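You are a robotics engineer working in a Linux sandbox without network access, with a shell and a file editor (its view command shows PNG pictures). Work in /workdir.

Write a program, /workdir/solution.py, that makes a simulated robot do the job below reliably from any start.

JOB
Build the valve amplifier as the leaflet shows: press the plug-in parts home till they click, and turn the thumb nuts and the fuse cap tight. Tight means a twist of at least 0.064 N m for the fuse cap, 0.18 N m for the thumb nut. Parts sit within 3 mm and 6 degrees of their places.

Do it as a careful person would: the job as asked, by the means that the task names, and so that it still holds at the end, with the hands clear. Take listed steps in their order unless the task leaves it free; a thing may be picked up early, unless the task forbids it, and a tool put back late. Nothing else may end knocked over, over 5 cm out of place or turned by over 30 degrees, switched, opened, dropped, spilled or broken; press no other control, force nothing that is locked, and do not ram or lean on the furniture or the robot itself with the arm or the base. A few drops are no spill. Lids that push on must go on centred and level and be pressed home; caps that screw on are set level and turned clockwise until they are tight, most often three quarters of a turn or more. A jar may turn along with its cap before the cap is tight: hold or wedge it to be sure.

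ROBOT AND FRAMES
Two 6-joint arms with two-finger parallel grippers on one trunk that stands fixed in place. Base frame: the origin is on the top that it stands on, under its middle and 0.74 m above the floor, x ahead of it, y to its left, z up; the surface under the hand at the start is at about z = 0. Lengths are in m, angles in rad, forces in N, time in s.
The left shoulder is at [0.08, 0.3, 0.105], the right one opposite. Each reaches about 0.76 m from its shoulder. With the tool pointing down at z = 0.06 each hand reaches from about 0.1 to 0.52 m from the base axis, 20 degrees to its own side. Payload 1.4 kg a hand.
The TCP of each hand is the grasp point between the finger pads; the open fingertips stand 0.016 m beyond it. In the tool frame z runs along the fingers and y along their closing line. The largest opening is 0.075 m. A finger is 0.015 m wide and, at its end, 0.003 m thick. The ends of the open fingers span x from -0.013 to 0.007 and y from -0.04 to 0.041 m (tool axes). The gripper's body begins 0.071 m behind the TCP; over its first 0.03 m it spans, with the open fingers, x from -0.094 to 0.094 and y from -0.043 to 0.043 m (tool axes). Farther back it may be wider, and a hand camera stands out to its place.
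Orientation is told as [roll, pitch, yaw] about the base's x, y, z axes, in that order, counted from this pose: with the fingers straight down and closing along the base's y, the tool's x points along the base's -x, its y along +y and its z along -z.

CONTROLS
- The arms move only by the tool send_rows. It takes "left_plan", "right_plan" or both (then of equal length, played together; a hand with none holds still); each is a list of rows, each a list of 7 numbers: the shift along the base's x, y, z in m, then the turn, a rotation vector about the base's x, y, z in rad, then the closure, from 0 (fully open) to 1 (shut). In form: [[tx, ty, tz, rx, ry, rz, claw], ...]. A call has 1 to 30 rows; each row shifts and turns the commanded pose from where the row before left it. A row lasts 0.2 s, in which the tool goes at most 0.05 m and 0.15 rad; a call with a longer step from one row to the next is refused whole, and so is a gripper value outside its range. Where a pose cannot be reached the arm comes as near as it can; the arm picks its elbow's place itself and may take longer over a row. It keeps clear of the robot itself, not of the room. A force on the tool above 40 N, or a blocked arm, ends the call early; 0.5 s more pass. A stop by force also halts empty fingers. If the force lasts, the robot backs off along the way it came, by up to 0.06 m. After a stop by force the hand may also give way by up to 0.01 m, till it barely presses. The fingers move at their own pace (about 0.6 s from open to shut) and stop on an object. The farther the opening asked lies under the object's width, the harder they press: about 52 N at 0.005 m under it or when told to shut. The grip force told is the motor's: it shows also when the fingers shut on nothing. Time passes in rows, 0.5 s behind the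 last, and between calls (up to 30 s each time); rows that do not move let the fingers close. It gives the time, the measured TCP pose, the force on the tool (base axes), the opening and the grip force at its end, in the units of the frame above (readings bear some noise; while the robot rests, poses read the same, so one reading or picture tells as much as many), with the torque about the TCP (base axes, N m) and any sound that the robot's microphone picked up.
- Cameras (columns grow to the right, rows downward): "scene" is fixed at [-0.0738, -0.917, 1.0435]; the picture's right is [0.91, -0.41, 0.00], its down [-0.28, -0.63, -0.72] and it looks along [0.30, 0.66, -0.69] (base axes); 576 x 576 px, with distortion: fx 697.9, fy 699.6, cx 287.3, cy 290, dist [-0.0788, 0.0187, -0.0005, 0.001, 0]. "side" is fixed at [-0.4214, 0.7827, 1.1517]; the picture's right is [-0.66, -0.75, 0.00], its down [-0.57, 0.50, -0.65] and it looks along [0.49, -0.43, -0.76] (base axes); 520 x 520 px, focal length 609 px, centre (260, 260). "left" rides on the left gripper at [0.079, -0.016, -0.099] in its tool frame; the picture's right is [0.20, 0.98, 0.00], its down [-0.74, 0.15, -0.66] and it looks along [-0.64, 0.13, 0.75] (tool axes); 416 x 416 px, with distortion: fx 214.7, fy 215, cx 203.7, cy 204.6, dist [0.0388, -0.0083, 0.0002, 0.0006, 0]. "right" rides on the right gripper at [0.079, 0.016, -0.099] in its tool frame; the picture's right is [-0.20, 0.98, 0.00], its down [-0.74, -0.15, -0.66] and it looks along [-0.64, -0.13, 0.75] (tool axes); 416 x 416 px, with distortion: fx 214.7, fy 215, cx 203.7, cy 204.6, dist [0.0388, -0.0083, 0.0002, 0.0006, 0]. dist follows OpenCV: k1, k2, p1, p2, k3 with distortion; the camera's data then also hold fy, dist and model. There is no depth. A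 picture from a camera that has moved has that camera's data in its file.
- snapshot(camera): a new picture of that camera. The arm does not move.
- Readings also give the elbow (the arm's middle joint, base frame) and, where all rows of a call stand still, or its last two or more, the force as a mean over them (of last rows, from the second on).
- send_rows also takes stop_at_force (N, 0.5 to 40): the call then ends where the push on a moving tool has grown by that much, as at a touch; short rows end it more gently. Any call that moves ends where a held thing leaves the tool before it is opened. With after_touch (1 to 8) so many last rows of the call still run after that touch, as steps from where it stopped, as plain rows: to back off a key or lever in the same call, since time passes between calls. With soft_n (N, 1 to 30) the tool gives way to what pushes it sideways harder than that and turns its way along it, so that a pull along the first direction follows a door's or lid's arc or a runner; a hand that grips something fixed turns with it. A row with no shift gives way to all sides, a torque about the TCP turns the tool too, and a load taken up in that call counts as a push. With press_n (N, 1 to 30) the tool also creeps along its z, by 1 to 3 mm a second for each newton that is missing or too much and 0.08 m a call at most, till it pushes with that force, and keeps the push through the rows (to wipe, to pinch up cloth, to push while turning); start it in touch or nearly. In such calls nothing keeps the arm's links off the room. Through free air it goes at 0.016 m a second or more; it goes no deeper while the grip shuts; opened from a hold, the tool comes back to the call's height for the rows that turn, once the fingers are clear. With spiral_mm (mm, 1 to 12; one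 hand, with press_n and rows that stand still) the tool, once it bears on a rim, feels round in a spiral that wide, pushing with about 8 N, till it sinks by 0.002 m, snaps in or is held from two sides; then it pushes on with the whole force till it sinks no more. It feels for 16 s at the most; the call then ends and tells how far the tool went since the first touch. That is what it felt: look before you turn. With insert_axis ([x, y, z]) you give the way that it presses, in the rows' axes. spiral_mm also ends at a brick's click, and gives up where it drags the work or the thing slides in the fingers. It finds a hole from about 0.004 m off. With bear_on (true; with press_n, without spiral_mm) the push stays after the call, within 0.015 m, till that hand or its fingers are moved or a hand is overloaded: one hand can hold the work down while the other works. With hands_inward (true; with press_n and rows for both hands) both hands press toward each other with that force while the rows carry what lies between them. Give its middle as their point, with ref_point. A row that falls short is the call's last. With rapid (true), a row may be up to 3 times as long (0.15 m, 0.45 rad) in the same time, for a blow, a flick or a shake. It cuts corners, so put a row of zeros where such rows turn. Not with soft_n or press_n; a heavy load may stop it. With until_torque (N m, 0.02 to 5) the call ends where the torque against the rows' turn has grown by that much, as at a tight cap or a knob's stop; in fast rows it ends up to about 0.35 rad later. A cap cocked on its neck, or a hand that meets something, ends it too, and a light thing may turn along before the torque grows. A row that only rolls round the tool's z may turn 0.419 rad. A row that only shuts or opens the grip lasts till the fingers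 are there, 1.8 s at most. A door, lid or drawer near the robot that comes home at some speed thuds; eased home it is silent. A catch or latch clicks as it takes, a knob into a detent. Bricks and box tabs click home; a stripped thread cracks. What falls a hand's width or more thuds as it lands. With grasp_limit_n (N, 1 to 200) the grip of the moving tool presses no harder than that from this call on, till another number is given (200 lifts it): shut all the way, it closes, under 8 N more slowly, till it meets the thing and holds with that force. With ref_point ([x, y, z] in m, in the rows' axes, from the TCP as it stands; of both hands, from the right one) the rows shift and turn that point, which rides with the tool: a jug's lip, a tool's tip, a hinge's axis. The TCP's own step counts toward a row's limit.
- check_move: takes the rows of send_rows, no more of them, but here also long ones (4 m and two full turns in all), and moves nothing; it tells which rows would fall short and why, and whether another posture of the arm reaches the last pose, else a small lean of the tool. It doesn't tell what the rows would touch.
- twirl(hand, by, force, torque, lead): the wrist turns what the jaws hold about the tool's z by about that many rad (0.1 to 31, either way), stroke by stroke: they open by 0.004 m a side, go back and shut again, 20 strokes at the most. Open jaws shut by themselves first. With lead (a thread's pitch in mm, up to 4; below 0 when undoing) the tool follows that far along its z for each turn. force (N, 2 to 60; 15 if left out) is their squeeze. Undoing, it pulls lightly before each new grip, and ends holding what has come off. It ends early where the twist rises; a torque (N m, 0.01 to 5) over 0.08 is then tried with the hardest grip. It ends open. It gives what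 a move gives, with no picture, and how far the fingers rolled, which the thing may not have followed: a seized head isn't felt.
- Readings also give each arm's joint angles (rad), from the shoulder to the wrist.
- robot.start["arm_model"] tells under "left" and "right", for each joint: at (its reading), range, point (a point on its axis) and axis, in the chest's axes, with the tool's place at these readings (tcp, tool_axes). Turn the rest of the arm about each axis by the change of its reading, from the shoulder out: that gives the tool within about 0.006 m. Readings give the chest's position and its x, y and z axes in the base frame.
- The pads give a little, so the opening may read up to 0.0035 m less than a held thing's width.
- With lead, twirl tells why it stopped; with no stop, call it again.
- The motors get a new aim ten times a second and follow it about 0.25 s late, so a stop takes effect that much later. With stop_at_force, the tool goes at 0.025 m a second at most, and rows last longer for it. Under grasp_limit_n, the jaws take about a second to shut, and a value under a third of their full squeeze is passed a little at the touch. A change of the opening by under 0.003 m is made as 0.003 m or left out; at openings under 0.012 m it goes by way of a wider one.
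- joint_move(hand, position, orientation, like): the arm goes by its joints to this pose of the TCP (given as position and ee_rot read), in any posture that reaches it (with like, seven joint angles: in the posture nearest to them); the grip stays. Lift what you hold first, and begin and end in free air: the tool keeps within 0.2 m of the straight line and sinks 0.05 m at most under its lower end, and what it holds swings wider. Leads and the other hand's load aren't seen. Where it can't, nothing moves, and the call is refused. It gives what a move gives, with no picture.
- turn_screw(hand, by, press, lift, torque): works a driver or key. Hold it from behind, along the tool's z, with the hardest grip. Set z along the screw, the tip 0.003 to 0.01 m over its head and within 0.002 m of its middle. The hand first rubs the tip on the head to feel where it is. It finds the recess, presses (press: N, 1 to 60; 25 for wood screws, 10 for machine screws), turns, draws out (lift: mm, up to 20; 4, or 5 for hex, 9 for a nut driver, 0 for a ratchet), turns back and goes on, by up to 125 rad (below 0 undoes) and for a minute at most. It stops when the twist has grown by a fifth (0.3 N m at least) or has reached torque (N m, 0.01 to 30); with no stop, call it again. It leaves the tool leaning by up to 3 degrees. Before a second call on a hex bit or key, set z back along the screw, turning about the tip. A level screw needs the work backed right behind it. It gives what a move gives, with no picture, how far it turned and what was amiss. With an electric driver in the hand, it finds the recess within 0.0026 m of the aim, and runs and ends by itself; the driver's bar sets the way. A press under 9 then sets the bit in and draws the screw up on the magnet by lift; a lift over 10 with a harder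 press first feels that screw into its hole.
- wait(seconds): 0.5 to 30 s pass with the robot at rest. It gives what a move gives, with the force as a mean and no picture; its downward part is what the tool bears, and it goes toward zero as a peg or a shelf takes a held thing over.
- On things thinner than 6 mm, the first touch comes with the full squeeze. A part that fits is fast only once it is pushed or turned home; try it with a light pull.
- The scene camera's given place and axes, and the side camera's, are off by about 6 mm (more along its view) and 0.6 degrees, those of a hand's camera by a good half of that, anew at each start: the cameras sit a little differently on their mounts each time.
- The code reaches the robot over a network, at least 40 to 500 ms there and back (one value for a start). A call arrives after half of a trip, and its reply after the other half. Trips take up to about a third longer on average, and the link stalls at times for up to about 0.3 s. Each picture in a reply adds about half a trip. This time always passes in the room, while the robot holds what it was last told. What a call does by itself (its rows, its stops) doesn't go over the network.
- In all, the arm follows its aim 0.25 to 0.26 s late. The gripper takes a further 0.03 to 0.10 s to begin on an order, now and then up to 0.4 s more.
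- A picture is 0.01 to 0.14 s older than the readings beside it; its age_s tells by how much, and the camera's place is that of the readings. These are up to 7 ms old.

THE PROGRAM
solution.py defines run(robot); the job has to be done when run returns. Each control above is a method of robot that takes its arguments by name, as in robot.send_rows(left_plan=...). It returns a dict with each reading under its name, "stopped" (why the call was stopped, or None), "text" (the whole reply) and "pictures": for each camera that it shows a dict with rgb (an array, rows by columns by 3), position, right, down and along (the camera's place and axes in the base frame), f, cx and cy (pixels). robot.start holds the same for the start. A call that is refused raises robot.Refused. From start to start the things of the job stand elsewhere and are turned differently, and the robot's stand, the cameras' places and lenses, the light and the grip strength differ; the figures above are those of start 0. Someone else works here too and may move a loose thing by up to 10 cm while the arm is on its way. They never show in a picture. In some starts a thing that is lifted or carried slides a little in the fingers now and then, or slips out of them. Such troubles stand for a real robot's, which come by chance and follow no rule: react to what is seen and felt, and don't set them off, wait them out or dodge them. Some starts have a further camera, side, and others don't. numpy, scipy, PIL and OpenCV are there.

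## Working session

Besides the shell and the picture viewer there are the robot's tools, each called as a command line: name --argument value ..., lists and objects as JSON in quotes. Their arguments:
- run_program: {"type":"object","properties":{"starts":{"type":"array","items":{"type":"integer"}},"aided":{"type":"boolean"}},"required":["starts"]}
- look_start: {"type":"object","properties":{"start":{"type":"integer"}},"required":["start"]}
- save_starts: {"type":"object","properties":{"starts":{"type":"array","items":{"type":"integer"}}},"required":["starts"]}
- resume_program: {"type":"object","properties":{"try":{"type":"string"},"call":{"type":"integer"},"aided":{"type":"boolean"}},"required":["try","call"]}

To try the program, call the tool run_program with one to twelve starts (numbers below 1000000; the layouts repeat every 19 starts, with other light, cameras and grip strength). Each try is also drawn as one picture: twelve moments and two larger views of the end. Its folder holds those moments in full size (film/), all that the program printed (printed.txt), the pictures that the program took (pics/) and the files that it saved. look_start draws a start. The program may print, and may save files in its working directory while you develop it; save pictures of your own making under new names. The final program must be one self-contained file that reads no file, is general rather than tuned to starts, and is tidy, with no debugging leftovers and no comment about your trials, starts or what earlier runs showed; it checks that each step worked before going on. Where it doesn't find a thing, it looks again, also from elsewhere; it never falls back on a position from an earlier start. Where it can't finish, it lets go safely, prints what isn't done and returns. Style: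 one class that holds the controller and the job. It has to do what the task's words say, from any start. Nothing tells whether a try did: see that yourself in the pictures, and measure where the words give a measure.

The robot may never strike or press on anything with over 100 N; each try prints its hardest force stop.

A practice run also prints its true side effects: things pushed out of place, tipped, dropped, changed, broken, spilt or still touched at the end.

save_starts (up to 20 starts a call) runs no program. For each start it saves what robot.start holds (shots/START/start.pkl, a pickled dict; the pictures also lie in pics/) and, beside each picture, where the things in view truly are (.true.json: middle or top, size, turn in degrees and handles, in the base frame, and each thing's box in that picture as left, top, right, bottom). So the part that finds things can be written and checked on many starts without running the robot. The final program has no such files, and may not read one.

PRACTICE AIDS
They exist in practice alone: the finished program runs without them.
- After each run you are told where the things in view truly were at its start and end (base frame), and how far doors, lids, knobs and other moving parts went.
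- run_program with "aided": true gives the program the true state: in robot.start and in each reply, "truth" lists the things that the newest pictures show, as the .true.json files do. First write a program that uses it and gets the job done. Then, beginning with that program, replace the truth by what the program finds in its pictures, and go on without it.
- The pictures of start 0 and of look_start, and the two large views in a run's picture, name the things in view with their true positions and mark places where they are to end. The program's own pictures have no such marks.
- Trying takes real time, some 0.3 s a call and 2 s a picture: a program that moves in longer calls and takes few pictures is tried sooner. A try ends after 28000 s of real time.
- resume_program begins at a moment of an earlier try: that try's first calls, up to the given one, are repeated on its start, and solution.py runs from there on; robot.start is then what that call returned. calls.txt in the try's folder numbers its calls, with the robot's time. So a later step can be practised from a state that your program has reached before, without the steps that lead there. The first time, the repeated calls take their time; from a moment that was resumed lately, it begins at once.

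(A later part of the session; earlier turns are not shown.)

```bash
cd /workdir; cat src/40_plan.py
```

```text
# ---------------------------------------------------------------- planning and calibration

LEVERS = np.array([.5, .6, .45, .28, .22, .14])     # how far each joint moves the hand at most, per radian


def between(a, b, step=.02):
    """Postures from a to b, so near together that nothing on the arm jumps by more than step."""
    return np.linspace(a, b, int(np.linalg.norm((b - a) * LEVERS) * 1.3 / step) + 2)


def find_way(free, start, goal, random):
    """Corners of a way from one posture to another on which free(postures) holds, or None."""
    def clear(a, b):
        return free(between(a, b)).all()

    def trace(tree, index):
        return [] if index is None else trace(tree, tree[index][1]) + [tree[index][0]]

    def grow(tree, target):
        index = int(np.argmin([np.linalg.norm((q - target) * LEVERS) for q, _ in tree]))
        line = between(tree[index][0], target)
        count = int(np.argmin(np.r_[free(line), False]))
        if count == len(line) or count > 2:
            tree.append((line[count - 1 if count == len(line) else count - 2], index))
        return count == len(line)

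    if clear(start, goal):
        return [start, goal]
    trees = [(start, None)], [(goal, None)]
    for attempt in range(300):
        first, second = trees[attempt % 2], trees[1 - attempt % 2]
        target = start + (goal - start) * random.random() + random.normal(size=6) * min(.25 + attempt / 80, .9)
        grow(first, np.clip(target - [0, .25, .15, 0, 0, 0], LOWER + .1, UPPER - .1))
        if grow(second, first[-1][0]):
            way = trace(trees[0], len(trees[0]) - 1) + trace(trees[1], len(trees[1]) - 1)[-2::-1]
            for _ in range(2):
                dense = [q for a, b in zip(way, way[1:]) for q in between(a, b, .12)[:-1]] + way[-1:]
                way, index = dense[:1], 0
                while index < len(dense) - 1:
                    index = next(k for k in range(len(dense) - 1, index, -1) if k == index + 1 or clear(dense[index], dense[k]))
                    way.append(dense[index])
                way.reverse()
            return way
    return None


def rows_along(hand, aims, pace=1.):
    """Rows that take the commanded joint angles through these aims, starting and ending gently."""
    def rows(q):
        T = link_frames(pose(None, ROOT[hand]), q)[:, 6]
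        return np.c_[np.diff(T[:, :3, 3], axis=0),
                     Rotation.from_matrix(T[1:, :3, :3] @ T[:-1, :3, :3].transpose(0, 2, 1)).as_rotvec()]

    aims = np.vstack([between(a, b, .01)[:-1] for a, b in zip(aims, aims[1:])] + [aims[-1]])
    fine = rows(aims)
    needed = np.max([np.linalg.norm(fine[:, :3], axis=1) / .048, np.linalg.norm(fine[:, 3:], axis=1) / .145,
                     abs(np.diff(aims, axis=0)).max(1) / .25], axis=0)
    time = np.r_[0, np.cumsum(needed / pace + 1e-9)]
    for count in itertools.count(1):
        steps = np.minimum(np.minimum(np.arange(count), np.arange(count)[::-1]) + 1, 2.5) / 2.5
        if steps.sum() >= time[-1]:
            marks = np.r_[0, steps.cumsum()] * time[-1] / steps.sum()
            return list(rows(np.array([np.interp(marks, time, joint) for joint in aims.T]).T))


def grasp(height, lean=0., depth=0.):
    """The tool in a part's frame: it points at the axis at this height, leans from it, and stays back by depth."""
    return shift(z=height) @ turn(Y, lean) @ DOWN @ shift(z=-depth)


def turns(count=24):
    return np.array([turn(Z, angle) for angle in np.arange(count) * 2 * np.pi / count])


def shifts(direction, lengths):
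    return np.array([pose(None, direction * length) for length in lengths])


def spins(kind, count=30):
    """The turns about its z that leave a part as it is."""
    return turns(2 if kind == "guard" else count)


def top_grasps(kind):
    """Grasps along a part's axis, leaning more or less, and what each costs."""
    leans = np.array([0, -8, 8, -15, 16, 24, 32]) * DEG
    offsets = np.array([0, -30, 30, -58, 58, -85, 85] if kind == "guard" else [0]) * MM
    return (np.array([shift(x) @ grasp(PARTS[kind].hold, lean) for x in offsets for lean in leans]),
            np.add.outer((offsets / .05) ** 2, 5 * abs(leans)).ravel())


def meeting_grasps(giver, grip, kind, grasps, costs):
    """The taker's grasps with its fingers across the giver's, so that each hand centres the part one way, and their costs."""
    def hand_at(hand, T, stages):
        balls = [robot_balls(hand, np.tile(T @ shift(z=-back), (7, 1, 1)), PARTS[kind].width + spare) for back, spare in stages]
        return [np.concatenate([part[len(LINK_BALLS):] for part in parts]) for parts in zip(*balls)]

    across = math.atan2(grip[1, 1], grip[1, 0])
    grasps = np.vstack([turn(Z, across + half) @ grasps for half in (0, np.pi)])
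    costs = np.tile(np.array(costs, float), 2)
    giving = hand_at(giver, np.eye(4), ((0, 0), (0, .014), (.012, .014), (.03, .014)))
    for k, held in enumerate(grasps):
        centres, radii = hand_at(OTHER[giver], grip @ held, ((0, 0), (0, .022), (.02, .022)))
        gaps = (cdist(centres, giving[0]) - giving[1]).min(1) - radii
        costs[k] += np.inf if gaps.min() < MM else (np.maximum(1 - gaps / (.004 + radii), 0) ** 2).sum() / 6
    return grasps, costs


def side_grasps(heights, tilts, rolls, skews=(0,)):
    """Grasps across a lying part, whose x is up, and what each costs. A tilt is an angle and whether the hand is turned round."""
    options = list(itertools.product(heights, tilts, rolls, skews))
    return (np.array([shift(z=height) @ turn(X, skew * DEG) @ turn(Z, roll * DEG) @ grasp(0, (90 + tilt) * DEG) @ turn(Z, np.pi * back)
                      for height, (tilt, back), roll, skew in options]),
            np.array([(tilt / 50) ** 2 + (roll / 20) ** 2 + (skew / 18) ** 2 for _, (tilt, _), roll, skew in options]))


def lying(kind):
    """The pose of a round part that lies at the origin, along x."""
    radius, _, middle = SHAPES[kind].half
    return along(X, radius * Z, Z) @ shift(z=-middle)


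def tipped(kind, angle):
    """The pose of a part that is tipped by an angle from the way it rests, and touches the mat."""
    T = turn(Y, angle) @ (lying(kind) if PARTS[kind].inset else np.eye(4))
    balls = balls_of(thing(kind, T))
    return shift(z=(balls[:, 3] - apply(T, balls[:, :3])[:, 2]).max() * (angle != 0)) @ T


def at_rest(item):
    """The pose in which a part that is let go on the mat comes to rest."""
    axis = item.T[:3, 2]
    if PARTS[item.kind].inset or (item.kind != "guard" and abs(axis[2]) < .5):
        rest, height = along(axis * [1, 1, 0], centre(item), Z), item.shape.half[0]
    else:
        rest, height = along(np.sign(axis[2]) * Z, centre(item), item.T[:3, 0]), item.shape.half[2]
    rest[2, 3] = height
    return rest @ shift(*-item.shape.middle)


@functools.lru_cache(None)
def foot_grasps(giver, kind):
    """Grasps by the foot of a lying part, and what each costs together with each top grasp of the other hand."""
    grasps, costs = side_grasps([PARTS[kind].inset], [(0, 0), (15, 0), (-15, 0), (28, 0), (30, 1), (40, 1)], (0, -10, 10, -20, 20))
    held = grasps @ shifts(-Z, clear_of_mat(lying(kind) @ grasps, PARTS[kind].width + .022))
    tops = top_grasps(kind)[0]
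    meetings = np.array([meeting_grasps(giver, inverse(T), kind, tops, np.zeros(len(tops)))[1] for T in held])
    return grasps, costs[:, None] + meetings.reshape(len(held), 2, -1).min(1) / 2


def all_round(kind, grasps, costs):
    """These grasps from all sides."""
    return (spins(kind)[:, None] @ grasps).reshape(-1, 4, 4), np.tile(costs, len(spins(kind)))


def any_grasps(item):
    """Grasps that are good enough to move a part to a better spot."""
    middle = item.shape.middle[2]
    if item.kind == "guard":
        return all_round(item.kind, *top_grasps(item.kind))
    if lies(item):
        heights = middle + max(middle - 14 * MM, 0) * np.array([0, -.5, .5, -1, 1])
        grasps, costs = side_grasps(heights, itertools.product(range(-50, 51, 10), (0, 1)), range(-32, 33, 8), (0, -25, 25, -42, 42))
        return grasps, costs + np.repeat(abs(heights - middle) * 15, len(costs) // 5)
    leans = np.arange(-60, 61, 5)
    grasps = np.array([grasp(max(middle, 2 * middle - 16 * MM), lean * DEG, 4 * MM) for lean in leans])
    return all_round(item.kind, grasps if item.T[2, 2] > 0 else shift(z=2 * middle) @ turn(X, np.pi) @ grasps, (leans / 35) ** 2)


def clear_of_mat(tools, width, gap=1.5 * MM):
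    """How far each tool pose has to stay back for its fingers to keep a gap from the mat."""
    fingers = FINGER_BALLS[:9] + [0, width / 2, 0, 0]
    fingers = np.vstack([fingers, fingers * [1, -1, 1, 1]])
    lowest = (tools[:, 2, :3] @ fingers[:, :3].T - fingers[:, 3]).min(1) + tools[:, 2, 3]
    return np.maximum(gap - lowest, 0) / -tools[:, 2, 2]


# What differs between an arm and its readings: the root's pose, the joints' zeros, the camera's seat, and sag.
MOUNT = {"left": from_twist([-.5987, -.4877, 1.3038, .079, -.0164, -.0994]),
         "right": from_twist([-.5147, -.6322, 1.6907, .079, .0164, -.0994])}
MODEL_SPREAD = np.array([.012] * 3 + [.008] * 3 + [.02] * 3 + [.05] * 3 + [.004] * 3 + [.002, .002, .006]
                        + [1e-6, .05, .05, .15, .15, .15])
CHASSIS_SPREAD = np.array([.02, .02, .02])          # turn, x, y
VIEW_NOISE = np.array([.0012] * 3 + [.0003] * 3)    # of a camera's pose, beyond the model


def arm_model(hand, values):
    return Record(root=pose(None, ROOT[hand]) @ from_twist(values[:6]), zero=values[6:12],
                  mount=MOUNT[hand] @ from_twist(values[12:18]), sag=values[18:])


def true_angles(model, motor, way=0):
    return motor + model.zero + model.sag * gravity_load(model.root, motor) - BACKLASH * way


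def motor_angles(model, q, way=0):
    return q - model.zero - model.sag * gravity_load(model.root, q - model.zero) + BACKLASH * way


def seen_from(frame, axes, points):
    """Twists in a frame of turns about these lines."""
    R = frame[:3, :3]
    return np.c_[axes @ R, np.cross(axes, frame[:3, 3] - points) @ R].T


def camera_slopes(hand, values, motor, way, chassis):
    """A hand camera's pose, and how it moves against the chassis with both arms' models and the chassis' pose."""
    model = arm_model(hand, values.reshape(-1)[:48].reshape(2, 24)[HANDS.index(hand)])
    frames = link_frames(model.root, true_angles(model, motor, way))
    T = frames[6] @ model.mount
    joints = seen_from(T, *joint_lines(frames))
    slides = np.r_[np.zeros((3, 3)), T[:3, :3].T]
    own = np.hstack([seen_from(T, np.eye(3), ROOT[hand]), slides, joints, np.eye(6), joints * gravity_load(model.root, motor)])
    both = [own, 0 * own] if hand == "left" else [0 * own, own]
    return T, np.hstack(both + [-seen_from(T, Z[None], chassis[:3, 3]), -slides[:, :2]])


def view_weight(told):
    """Information on a camera's pose from its picture, less what the model of the arm cannot follow."""
    return np.linalg.inv(np.linalg.inv(told + np.eye(6)) + np.diag(VIEW_NOISE ** 2))


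def fit_models(sights, guess, values):
    """Both arms' models and the chassis' pose from sights of it; gives the values, that pose and their covariance."""
    prior = 1 / np.r_[MODEL_SPREAD, MODEL_SPREAD, CHASSIS_SPREAD] ** 2
    for round_ in range(5):
        chassis = shift(*values[49:]) @ guess @ turn(Z, values[48])
        H, g = np.diag(prior), -prior * values
        for sight in sights:
            T, J = camera_slopes(sight.hand, values, sight.motor, sight.way, chassis)
            error = to_twist(inverse(T) @ chassis @ sight.T)
            weight = sight.weight / (1 + (round_ > 1) * error @ sight.weight @ error / 30)
            H, g = H + J.T @ weight @ J, g + J.T @ weight @ error
        values = values + np.linalg.solve(H, g)
    return values, shift(*values[49:]) @ guess @ turn(Z, values[48]), np.linalg.inv(H)
```

```bash
cd /workdir; cat src/50_control.py
```

```text
PARKED = {hand: np.array([.5 * SIDE[hand], -.35, 1.55, 1.2, 0, 0]) for hand in HANDS}
ASIDE = {hand: np.array([2.2 * SIDE[hand], -.25, 1.5, 1.4, 0, 0]) for hand in HANDS}
FRICTION = np.array([.8, 2.7, 2.3, 7, 7.5, 8.5]) * 1e-3      # how far each joint trails its command
STIFFNESS = np.array([450, 450, 450, 10, 10, 10])            # N m per radian


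class Builder:
    """The controller of both arms, and the job."""

    def __init__(self, robot):
        self.robot = robot
        self.random = np.random.default_rng(0)
        self.things = [thing("stand", np.eye(4)), thing("bases", np.eye(4))]
        self.mats = dict.fromkeys(robot.start["pictures"], MAT)
        self.cameras = {name: given_pose(picture) for name, picture in robot.start["pictures"].items() if name not in HANDS}
        self.lenses = {name: lens_of(picture) for name, picture in robot.start["pictures"].items()}
        self.arms = {hand: Record(model=arm_model(hand, np.zeros(24)), trim=np.eye(4), motor=None, way=np.zeros(6),
                                  claw=0., load=None, grip=None) for hand in HANDS}
        self.clicked, self.fitted, self.in_work, self.parked, self.misses = False, {}, None, PARKED, []
        self.reply = self.read(robot.start)
        for arm in self.arms.values():
            arm.aim = arm.motor

    # ------------------------------------------------------------ the state of the arms

    def read(self, reply):
        self.clicked |= "snap" in reply["text"] or "click" in reply["text"]
        for hand, arm in self.arms.items():
            j, s = reply[hand + "_joint angles"], -SIDE[hand]
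            motor = np.array([s * j[0], j[1], j[3], j[4], s * (np.pi / 2 - j[5]), s * j[6]])
            R = Rotation.from_euler("xyz", reply[hand + "_ee_rot"]).as_matrix()
            from_pose = joint_angles(pose(None, ROOT[hand]), pose(R @ DOWN[:3, :3], reply[hand + "_position"]))
            if (abs(from_pose - motor) < .02).all():
                motor = (motor + from_pose) / 2
            if arm.motor is not None:
                arm.way = np.where(abs(motor - arm.motor) > .003, np.sign(motor - arm.motor), arm.way)
            arm.motor, arm.width = motor, reply[hand + "_width"]
            arm.force, arm.torque = np.array(reply[hand + "_contact_force"]), np.array(reply[hand + "_ft_torque"])
            if arm.load:
                arm.load.T = self.tool(hand) @ arm.grip
        return reply

    def posture(self, hand):
        arm = self.arms[hand]
        return true_angles(arm.model, arm.motor, arm.way)

    def root(self, hand):
        return self.arms[hand].trim @ self.arms[hand].model.root

    def tool(self, hand):
        return link_frames(self.root(hand), self.posture(hand))[6]

    def reach(self, hand, T):
        return joint_angles(self.root(hand), T)

    def reach_or_fail(self, hand, T):
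        q = self.reach(hand, T)
        if np.isnan(q).any():
            raise RuntimeError(f"out of the {hand} arm's reach")
        return q

    def leant(self, hand, T):
        """The pose leant outward about its TCP by as little as the arm's reach and limits ask."""
        axis = np.cross(unit((T[:3, 3] - ROOT[hand]) * [1, 1, 0]), Z)
        poses = np.array([pose(turn(axis, angle * DEG)[:3, :3] @ T[:3, :3], T[:3, 3]) for angle in range(0, 31, 2)])
        return poses[np.minimum(joint_margin(self.reach(hand, poses) - self.arms[hand].model.zero), .04).argmax()]

    def balls(self, hand, q=None, width=None, load=None):
        q = self.posture(hand) if q is None else q
        return robot_balls(hand, link_frames(self.root(hand), q), self.arms[hand].width if width is None else width, load)

    def load_balls(self, item, grip):
        if item is None:
            return None
        balls = balls_of(item)
        return np.c_[apply(grip, balls[:, :3]), balls[:, 3]]

    def surroundings(self, skip=()):
        """The solids that stand about, without the loads and the things to skip."""
        skip = [id(item) for item in list(skip) + [arm.load for arm in self.arms.values()]]
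        return solids_of([item for item in self.things if id(item) not in skip])

    def gaps(self, hand, postures, solids, width=None, load=None, other=None, floor=0.):
        """Distance of each of the arm's balls from the mat, the solids, the arm and other balls; -1 out of reach."""
        postures = np.asarray(postures)
        valid = joint_margin(postures - self.arms[hand].model.zero) > 0
        centres, radii = self.balls(hand, postures[valid], width, load)
        links = len(LINK_BALLS)
        least = np.minimum(gap_to_solids(centres, radii, solids), centres[..., 2] - radii - floor * (radii < .005))
        own = np.linalg.norm(centres[:, links:, None] - centres[:, None, :12], axis=-1) - radii[links:, None] - radii[:12]
        least[:, links:] = np.minimum(least[:, links:], own.min(2) - .004)
        if other is not None:
            apart = (cdist(centres.reshape(-1, 3), other[0]) - other[1]).min(1)
            least = np.minimum(least, apart.reshape(least.shape) - radii)
        gaps = np.full(postures.shape[:-1] + (len(radii) - 3,), -1.)
        gaps[valid] = least[:, 3:]
        return gaps

    def clearance(self, *arguments, **options):
        return self.gaps(*arguments, **options).min(-1)

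    def is_clear(self, hand, postures, margin):
        """Whether these postures keep a margin from everything, with the other arm parked."""
        return self.clearance(hand, postures, self.surroundings(), other=self.other_balls(hand, self.parked)) > margin

    def other_balls(self, hand, postures=None):
        """The other arm's balls, with the room that the robot wants round its links."""
        other = self.arms[OTHER[hand]]
        centres, radii = self.balls(OTHER[hand], postures and postures[OTHER[hand]], load=self.load_balls(other.load, other.grip))
        return centres, radii + np.pad(np.where(np.arange(len(LINK_BALLS)) < 4, .004, .025), (0, len(radii) - len(LINK_BALLS)))

    # ------------------------------------------------------------ moving

    def send(self, hand, rows, **options):
        """Plays rows of shifts and turns with the hand's present closure; tells whether they ran to their end."""
        rows = [[float(v) for v in row] + [float(self.arms[hand].claw)] for row in rows]
        for first in range(0, len(rows), 30):
            self.reply = self.read(self.robot.send_rows(**{hand + "_plan": rows[first:first + 30]}, **options))
            if self.reply["stopped"]:
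                return False
        return True

    def drive(self, hand, *legs, pace=1., rest=0, touch=False, **options):
        """Goes through legs of postures, leading each joint by what its friction takes.

        In free air the command is then known from where the arm got to; in touch it is kept as it was given.
        """
        arm = self.arms[hand]
        aim, way, rows = arm.aim, arm.way, []
        at = true_angles(arm.model, aim - way * FRICTION, way)
        for leg in legs:
            aims = [aim]
            for q in leg:
                moves = abs(q - at) > FRICTION / 3
                way, at = np.where(moves, np.sign(q - at), way), np.where(moves, q, at)
                aims.append(motor_angles(arm.model, at, way) + way * FRICTION)
            aim, rows = aims[-1], rows + rows_along(hand, aims, pace)
        done = self.send(hand, rows + [np.zeros(6)] * rest, **options)
        if not done:
            arm.aim = arm.motor
        else:
            arm.way, arm.aim = way, aim if touch else arm.motor + way * FRICTION
        return done

    def travel(self, hand, goal, margin=.012, rest=0):
        """Goes round everything to a posture; nearer than margin only at the ends, or where there is no other way."""
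        arm = self.arms[hand]
        solids, load, balls = self.surroundings(), self.load_balls(arm.load, arm.grip), self.other_balls(hand)
        ends = np.clip([self.posture(hand), goal], LOWER + arm.model.zero + .002, UPPER + arm.model.zero - .002)
        if not abs(ends[1] - goal).max() < .03:
            raise RuntimeError(f"out of the {hand} arm's reach")
        width = max(arm.width, OPEN * (1 - arm.claw))
        room = self.clearance(hand, ends, solids, width, load, balls)

        def free(postures):
            away = np.linalg.norm((postures[:, None] - ends) * LEVERS, axis=-1)
            needed = care * np.minimum(margin, ((room - .002) / care + .1 * away).min(1))
            return self.clearance(hand, postures, solids, width, load, balls) > needed

        for care in (1, .6, .3):
            way = find_way(free, *ends, self.random)
            if way:
                break
        else:
            raise RuntimeError(f"no free way for the {hand} arm")
        if not self.drive(hand, *[[q] for q in way[1:]], rest=rest):
            raise RuntimeError(f"the {hand} arm was stopped: {self.reply['stopped']}")
        if np.linalg.norm((self.posture(hand) - ends[1]) * LEVERS) > .1:
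            raise RuntimeError(f"the {hand} arm fell short")

    def park(self, hand):
        if abs(self.posture(hand) - self.parked[hand]).max() > .1:
            self.travel(hand, self.parked[hand], .02)

    def line(self, hand, start, end, step=.015):
        """Postures that take the tool straight from one pose to another."""
        motion = to_twist(inverse(start) @ end)
        count = int(max(np.linalg.norm(motion[3:]) / step, np.linalg.norm(motion[:3]) / .14)) + 1
        return self.reach_or_fail(hand, np.array([start @ from_twist(motion * k / count) for k in range(1, count + 1)]))

    def glide(self, hand, T, step=.015, **options):
        return self.drive(hand, self.line(hand, self.tool(hand), T, step), **options)

    def settle(self, hand, T, tip=0., within=.7 * MM, tries=3):
        """Corrects the tool till the point that lies tip beyond it rests where this pose puts it, or bears on something."""
        for _ in range(tries):
            q, now = self.posture(hand), self.tool(hand)
            point, error = apply(now, tip * Z), apply(T, tip * Z) - apply(now, tip * Z)
            if error[2] < 0 and self.arms[hand].force[2] > 12:
                break
            if np.linalg.norm(to_twist(inverse(now) @ T)[:3]) > 1.2 * DEG or np.linalg.norm(error) > 5 * MM:
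                self.glide(hand, T, rest=1)
            elif np.linalg.norm(error) > within:
                axes, points = joint_lines(link_frames(self.root(hand), q))
                q[:3] += np.linalg.solve(np.cross(axes, point - points)[:3].T, error)
                self.drive(hand, [q], rest=1)

    def bear(self, hand, T, force, tip=None, pace=.15):
        """Goes to a pose with the joints led so far that a point of the tool, or the held part's foot, pushes with a force."""
        q = self.reach_or_fail(hand, T)
        axes, points = joint_lines(link_frames(self.root(hand), q))
        tip = self.arms[hand].grip[:, 3] if tip is None else tip
        lead = np.cross(axes, (T @ tip)[:3] - points) @ force / STIFFNESS
        return self.drive(hand, [np.clip(q + lead, LOWER - .01, UPPER + .01)], pace=pace, rest=1, touch=True)

    def set_fingers(self, hand, width, **options):
        self.arms[hand].claw = float(np.clip(1 - width / OPEN, 0, 1))
        self.send(hand, [np.zeros(6)], **options)

    # ------------------------------------------------------------ looking

    def look(self, camera):
        picture = self.robot.snapshot(camera=camera)["pictures"][camera]
        T = self.tool(camera) @ self.arms[camera].model.mount if camera in HANDS else self.cameras[camera]
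        centres, radii = (np.concatenate(part) for part in zip(*map(self.balls, HANDS)))
        lens, image = lens_of(picture), cv2.GaussianBlur(picture["rgb"].astype(np.float32), (0, 0), .6)
        mask = free_of(lens, len(image), apply(inverse(T), centres), radii)
        mask[int(.69 * len(mask)):] *= camera not in HANDS
        self.mats[camera] = mat_tint(image, mask, self.mats[camera])
        return Record(image=image, lens=lens, T=T, mask=mask, mat=self.mats[camera])

    def look_from(self, hand, posture, margin=.015):
        self.park(OTHER[hand])
        self.travel(hand, posture, margin, rest=2)
        return self.look(hand)

    def about(self, item):
        """The things that may show beside this one."""
        return [other for other in self.things if other is not item and other.kind not in ("room", "bases")]

    def lookouts(self, hand, lowest, count, farthest=.48):
        """Postures drawn by chance that keep the hand above a height, and its camera's poses there."""
        q = self.random.uniform([-2, -.7, .7, .2, -.9, -1.9], [2, 1.1, 2.6, 1.4, .9, 1.9], (count, 6))
        frames = link_frames(self.root(hand), q)
        cameras = frames[:, 6] @ self.arms[hand].model.mount
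        good = (frames[:, 6, 2, 3] > lowest) & (cameras[:, 2, 3] > lowest + .02) & (frames[:, 6, 2, 2] < -.2)
        good &= (frames[:, 6, 0, 3] > .02) & (frames[:, 6, 0, 3] < farthest)
        return q[good], cameras[good]

    def in_sight(self, hand, cameras, points):
        """Points in the frames of these camera poses, and whether they show beyond the fingers."""
        local = (points.reshape(-1, 3) - cameras[:, None, :3, 3]) @ cameras[:, :3, :3]
        local = local.reshape(len(cameras), *points.shape)
        u, v = np.moveaxis(local[..., :2] / np.maximum(local[..., 2:], 1e-3), -1, 0)
        return local, (abs(u) < .85) & (v > -.85) & ((v < -.15) | ((u > -.25) & (u < .15) & (v < .3)))

    def find_chassis(self):
        """Finds the chassis and the table roughly in the fixed cameras."""
        for swing in (1, 0, -1):
            for hand in HANDS:
                self.drive(hand, [PARKED[hand] * [swing, 1, 1, 1, 1, 1]])
            for camera in self.cameras:
                view = self.look(camera)
                fits = [fit_edges(thing("chassis", T), [view], [], T, [.01, .01, .1, .03, .03, .005], (8, 5, 3, 2, 2))
                        for T in chassis_guesses(view)]
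                best = max(fits, key=lambda fit: fit.share * fit.count)
                if best.share > .55 and best.count > 300:
                    self.chassis = thing("chassis", planar(*best.T[:2, 3], math.atan2(best.T[1, 0], best.T[0, 0])))
                    self.room = thing("room", shift(y=table_middle(view)))
                    self.things += [self.chassis, self.room]
                    self.things += [thing("leaflet", self.room.T @ shift(.53, .12 * side) @ LEAFLET_LEAN) for side in BOTH]
                    return
        raise RuntimeError("the chassis is not to be seen")

    def calibrate(self, count=10):
        """Learns how each arm truly stands, and where the chassis is, from views of it in many postures."""
        guess, sights = self.chassis.T, []
        values, _, covariance = fit_models(sights, guess, np.zeros(51))
        marks = plane_grid((-.15, -.1), (.16, .11), .05, PLATE * MM).reshape(-1, 3)
        for hand in HANDS:
            for _ in range(2 * count):
                seen = sum(sight.hand == hand for sight in sights)
                if seen == count:
                    break
                self.travel(hand, self.best_lookout(hand, apply(self.chassis.T, marks), values, covariance, seen),
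                            .035 if seen < 3 else .02, rest=2)
                view, arm = self.look(hand), self.arms[hand]
                J = camera_slopes(hand, values, arm.motor, arm.way, self.chassis.T)[1]
                doubt = J @ covariance @ J.T
                T = self.chassis.T
                if np.trace(doubt[:3, :3]) > .015 ** 2:
                    T = search_edges(view, self.chassis, [], view.T, 1.5 * doubt, self.random)
                fit = fit_edges(thing("chassis", T), [view], [], view.T, [.05] * 3 + [.02] * 3, (12, 8, 5, 3, 2, 2))
                if fit.share > .55 and fit.count > 150:
                    sights.append(Record(hand=hand, motor=arm.motor, way=arm.way, T=inverse(fit.T) @ view.T,
                                         weight=view_weight(fit.told * 100 / fit.count)))
                    values, self.chassis.T, covariance = fit_models(sights, guess, values)
                    for name, own in zip(HANDS, values[:48].reshape(2, 24)):
                        self.arms[name].model = arm_model(name, own)
            else:
                raise RuntimeError(f"the {hand} camera does not make out the chassis")
            self.travel(hand, PARKED[hand], .02)

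    def best_lookout(self, hand, marks, values, covariance, seen):
        """A clear posture not far off whose view of the marks would tell much about the arm."""
        postures, cameras = self.lookouts(hand, .19 if seen < 3 else .155, 20000)
        local, shown = self.in_sight(hand, cameras, marks)
        worth = (shown / np.linalg.norm(local, axis=-1)).sum(1) * (shown.mean(1) > (.7 if seen < 2 else .4))
        some = self.random.permutation(np.argsort(-worth)[:150])[:80]
        some = some[self.clearance(hand, postures[some], self.surroundings(), other=self.balls(OTHER[hand])) > .04]
        gains = []
        for k in some:
            points = local[k][shown[k]]
            g = np.vstack([np.c_[np.tile(axis, (len(points), 1)), -points[:, :2] @ axis / points[:, 2]] / points[:, 2:]
                           for axis in np.eye(2)]) * self.lenses[hand].f[0]
            slopes = np.c_[np.cross(np.vstack([points, points]), g), g]
            J = camera_slopes(hand, values, postures[k], 0, self.chassis.T)[1]
            gain = np.linalg.slogdet(np.eye(6) + view_weight(slopes.T @ slopes) @ J @ covariance @ J.T)[1]
            gains.append(gain - 2 * np.linalg.norm((postures[k] - self.posture(hand)) * LEVERS))
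        if not gains:
            raise RuntimeError(f"the {hand} camera cannot get a view of the chassis")
        return postures[some[int(np.argmax(gains))]]
```

```bash
cd /workdir; cat src/55_find.py
```

```text
    # ------------------------------------------------------------ finding the parts

    def loose(self, kind=None):
        """The parts, of one kind or of all, that are neither fitted nor held."""
        return [item for item in self.things if item.kind in PARTS and kind in (None, item.kind) and not item.fitted
                and all(item is not arm.load for arm in self.arms.values())]

    def forget(self, items):
        self.things = [item for item in self.things if all(item is not gone for gone in items)]

    def mat_grid(self, cell, z, border=0., middle=None, radius=None):
        """A grid over the mat less a border, or over what lies round a point of it."""
        low, high = TABLE + self.room.T[:2, 3] + [[border], [-border]]
        if middle is not None:
            middle = np.clip(middle[:2], low, high)
            low, high = np.maximum(low, middle - radius), np.minimum(high, middle + radius)
        return plane_grid(low, high, cell, z)

    def views_of(self, spots, wanted=1., earlier=(), ground="mat"):
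        """Takes one view after another, till all these spots are seen as clearly as wanted against their ground."""
        big = [item for item in self.things if item.kind in ("chassis", "stand")]
        spots = spots.reshape(-1, 3)
        spots = spots[gap_to_solids(spots, 0, solids_of(big)) > .01]
        lack = np.full(len(spots), wanted)
        for view in earlier:
            lack = np.maximum(lack - clarity_in(without(view, big, ground), spots), 0)
        owner, views = np.where(spots[:, 1] > 0, *HANDS), list(earlier)
        for hand in HANDS:
            postures, cameras = self.lookouts(hand, .165, 4000)
            local, shown = self.in_sight(hand, cameras, spots)
            hopes = (shown * clarity(cameras[:, None, :3, 3], local[..., 2], spots)).astype(np.float32)
            for _ in range(25):
                gains = np.minimum(hopes, lack) @ (lack * ((owner == hand) | (hand == HANDS[1])))
                some = np.argsort(-gains / (1 + 2 * np.linalg.norm((postures - self.posture(hand)) * LEVERS, axis=1)))[:100]
                some = some[self.is_clear(hand, postures[some], .03)]
                if not len(some) or gains[some[0]] < 1.2 * wanted:
                    break
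                views.append(self.look_from(hand, postures[some[0]], .025))
                lack = np.maximum(lack - clarity_in(without(views[-1], big, ground), spots), 0)
                hopes[:, hopes[some[0]] > 0] *= .85
                hopes[some[0]] = 0
        return views

    def missing(self):
        return [kind for kind in PARTS if self.surplus(kind) < 0]

    def survey(self):
        """Looks the whole mat over and notes anew everything that lies about; more closely where a part is missing."""
        views = []
        for wanted in (1., 2.):
            views = self.views_of(self.mat_grid(.03, .01, .06), wanted, views)
            self.forget(self.loose())
            self.find_furniture(views)
            self.take_stock(views, self.mat_grid(.002, .01, .03))
            self.check_stock()
            if not self.missing():
                return views
        for item in [item for item in self.things if item.kind in TOPS][::-1]:
            if set(self.missing()) & set(ROUND):
                self.look_on(item, views)
        return views

    def look_round(self, at, radius):
        """Notes anew the round parts that lie near a point."""
        views = self.views_of(self.mat_grid(radius / 4, .01, .06, at, radius), 2.)
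        self.forget([item for item in self.loose() if item.kind in ROUND and abs(centre(item) - at)[:2].max() < radius])
        self.take_stock(views, self.mat_grid(.002, .01, .03, at, radius + .06))

    def look_on(self, support, views):
        """Notes the missing parts that have fallen on the rack or the chassis."""
        floor, ground = TOPS[support.kind]
        half = support.shape.half[:2]
        views = self.views_of(apply(support.T, plane_grid(.01 - half, half, .025, floor + .012)), 3., views, ground)
        self.take_stock(views, self.mat_grid(.002, floor + .01, 0, support.T[:3, 3], np.linalg.norm(half)), support)

    def search(self, item):
        """Looks for a part round where it was, and then everywhere."""
        if item.kind in ROUND:
            self.look_round(centre(item), .13)
            self.check_stock()
        if item.kind == "fuse":
            if not self.find_fuse(self.views_of(self.mat_grid(.03, .01, .06, centre(item), .13), 2.)):
                self.find_fuse(self.survey())
        elif item.kind == "guard" or self.surplus(item.kind) < 0:
            self.survey()

    def surplus(self, kind):
        """How many more loose parts of a kind are noted than are still to be fitted."""
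        return sum(item.kind == kind for item in self.things) - len(PARTS[kind].places)

    def check_stock(self):
        """Looks again at the parts of each kind of which there seem to be too many, and sorts out mistaken ones."""
        for item in sorted(self.loose(), key=lambda item: item.gain):
            if self.surplus(item.kind) > 0 and any(item is other for other in self.things):
                self.look_round(centre(item), .05)
        swaps = [(rival.gain / item.gain, item, rival) for item in self.loose() for rival in item.rivals]
        for likeness, item, rival in sorted(swaps, key=lambda swap: -swap[0]):
            if likeness > .6 and self.surplus(item.kind) > 0 > self.surplus(rival.kind):
                vars(item).update(vars(rival))
        for item in sorted(self.loose(), key=lambda item: item.gain):
            if self.surplus(item.kind) > 0:
                self.forget([item])

    def find_furniture(self, views):
        """Notes the leaflet, the rack with the fuse in it, and the guard, which comes on a cradle."""
        self.forget([item for item in self.things if item.kind in ("leaflet", "rack")])
        grid = self.mat_grid(.005, 0, .04)[:, 96:]
        odd = votes([without(view, self.about(None)) for view in views], grid, unlike_mat)
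        _, T = best_rectangle(odd, grid, (.2, .42), np.arange(-20, 21, 2) * DEG)
        self.things.append(thing("leaflet", T @ shift(-.1) @ LEAFLET_LEAN))
        known, grid = [item for item in self.about(None) if item.kind != "cradle"], self.mat_grid(.004, .016, .04)
        warm = votes([without(view, known) for view in views], grid, lambda tint: warmth(tint) > .9)
        score, T = best_rectangle(warm, grid, (.19, .12), np.arange(0, 180, 3) * DEG)
        if score > .5:
            fits = [fit_edges(thing("rack", T @ turn(Z, half)), best_views(views, T[:3, 3], 5), known, T,
                              [0, 0, .05, .005, .005, 0]) for half in (0, np.pi)]
            self.things.append(thing("rack", max(fits, key=lambda fit: fit.share).T))
            if self.surplus("fuse") < 0:
                self.things.append(thing("fuse", self.things[-1].T @ FUSE_IN_RACK))
        score, T = best_rectangle(warm, grid, (.316, .046), np.arange(0, 180, 2) * DEG)
        if score > .5 and self.surplus("guard") < 0:
            fits = [fit_edges(thing("guard", T @ shift(z=height)), best_views(views, T[:3, 3], 6), known, T,
                              [0, 0, .05, .005, .005, .001], (10, 6, 4, 2, 2)) for height in (0, CRADLE)]
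            self.things.append(thing("guard", max(fits, key=lambda fit: fit.share).T))
            if self.things[-1].T[2, 3] > CRADLE / 2:
                self.forget([item for item in self.things if item.kind == "cradle"])
                self.things.append(thing("cradle", self.things[-1].T @ shift(z=-CRADLE)))

    def find_fuse(self, views):
        """Notes the fuse as lying on the mat or on top of its rack, if the views show its pale body there."""
        racks = [item for item in self.things if item.kind == "rack"]
        others = [item for item in self.about(None) if item.kind != "fuse"]
        grid = self.mat_grid(.0015, 3 * MM, .03)
        grid[..., 2] += RACK * MM * (gap_to_solids(grid, 0, solids_of(racks)) < .003)
        bare = [without(view, [item for item in others if item.kind != "rack"]) for view in views]
        score, T = best_rectangle(votes(bare, grid, pale), grid, (.02, .005), np.arange(0, 180, 6) * DEG)
        self.note("fuse", "score", (round(score, 2), (T[:2, 3] * 1e3).round()))
        if score < .55:
            return False
        floor = RACK * MM * (gap_to_solids(T[None, :3, 3], 0, solids_of(racks))[0] < .003)
        fuse = thing("fuse", shift(z=floor) @ T @ lying("fuse"), floor)
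        fuse.T = fit_edges(fuse, best_views(views, centre(fuse), 6), others, pose(T[:3, :3], centre(fuse)),
                           [0, .2 * (floor > 0), .1, .001, .002, .002 * (floor > 0)], (5, 3, 2, 2)).T
        if fuse.T[2, 2] > 0:
            fuse = turned_round(fuse)
        self.forget(self.loose("fuse"))
        self.things.append(fuse)
        return True

    def take_stock(self, views, grid, support=None):
        """Notes the round parts not known yet that the views show on this grid, over the mat or over a support."""
        if support:
            floor, kinds = TOPS[support.kind][0], [kind for kind in ROUND if kind in self.missing()]
            odd = votes(views, grid, unexpected, self.about(None)) * (gap_to_solids(grid, 0, solids_of([support])) < .016)
        else:
            floor, kinds = 0., ROUND
            odd = votes([without(view, self.about(None)) for view in views], grid, unlike_mat)
        waiting = blobs(odd > .4, grid)
        while waiting:
            blob = waiting.pop(0)
            at = blob.grid[blob.cells].mean(0)
            others = [item for item in self.about(None) if np.linalg.norm(centre(item) - at) < np.linalg.norm(item.shape.half) + .15]
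            if gap_to_solids(blob.grid[blob.cells], 0, solids_of(others)).max() > .008:
                item = identify(blob, kinds, views, others, floor)
                self.note("blob", blob, item)
                if item:
                    self.things.append(item)
                    waiting += blobs(blob.cells & (gap_to_solids(blob.grid, 0, solids_of([item])) > .004), blob.grid)

    def close_view(self, T):
        """The hand and posture for a view of the point T from near by, and as far as can be along its z; or None."""
        point, options = T[:3, 3], [(0, None)]
        for hand in HANDS:
            postures, cameras = self.lookouts(hand, .07, 40000, .6)
            local, shown = self.in_sight(hand, cameras, point + .025 * np.array([X, Y, -X, -Y]))
            to = unit(cameras[:, :3, 3] - point)
            worth = shown.all(1) * (np.minimum(to @ T[:3, 2], .7) + .2) * (to[:, 2] > .5) / np.maximum(local[..., 2].mean(1), .13)
            some = np.argsort(-worth)[:min((worth > 0).sum(), 800)]
            for k in some[self.is_clear(hand, postures[some], .02)][:60]:
                eye = cameras[k, :3, 3]
                if cast(self.about(None), eye, (point - eye)[None])[0][0] > .88:
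                    options.append((worth[k] + 2 - np.linalg.norm((postures[k] - self.posture(hand)) * LEVERS), (hand, postures[k])))
        return max(options, key=lambda option: option[0])[1]

    def inspect(self, item):
        """Looks at the ends of a lying part till it is clear which is its foot; tells whether they can be seen."""
        evidence, others = .2 * (item.kind != "can"), self.about(item)
        for _ in range(3):
            lookouts = [self.close_view(T) for T in ends_of(item)]
            if not all(lookouts):
                return False
            views = [self.look_from(*lookout) for lookout in lookouts]
            if refine(item, views, others, (.006, .002)).density < .4:
                raise RuntimeError(f"the {item.kind} is not where it was")
            if not PARTS[item.kind].glass:
                item.T = fit_edges(item, views, others, pose(None, centre(item)), [0, 0, .1, .004, .004, .001], (5, 3, 2)).T
            evidence += right_way_round(item, views, others)
            self.note("ends", item.kind, evidence)
            if abs(evidence) > .5:
                break
        if evidence < 0:
            item.T = turned_round(item).T
            refine(item, views, others)
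        item.known_end = True
        return True
```

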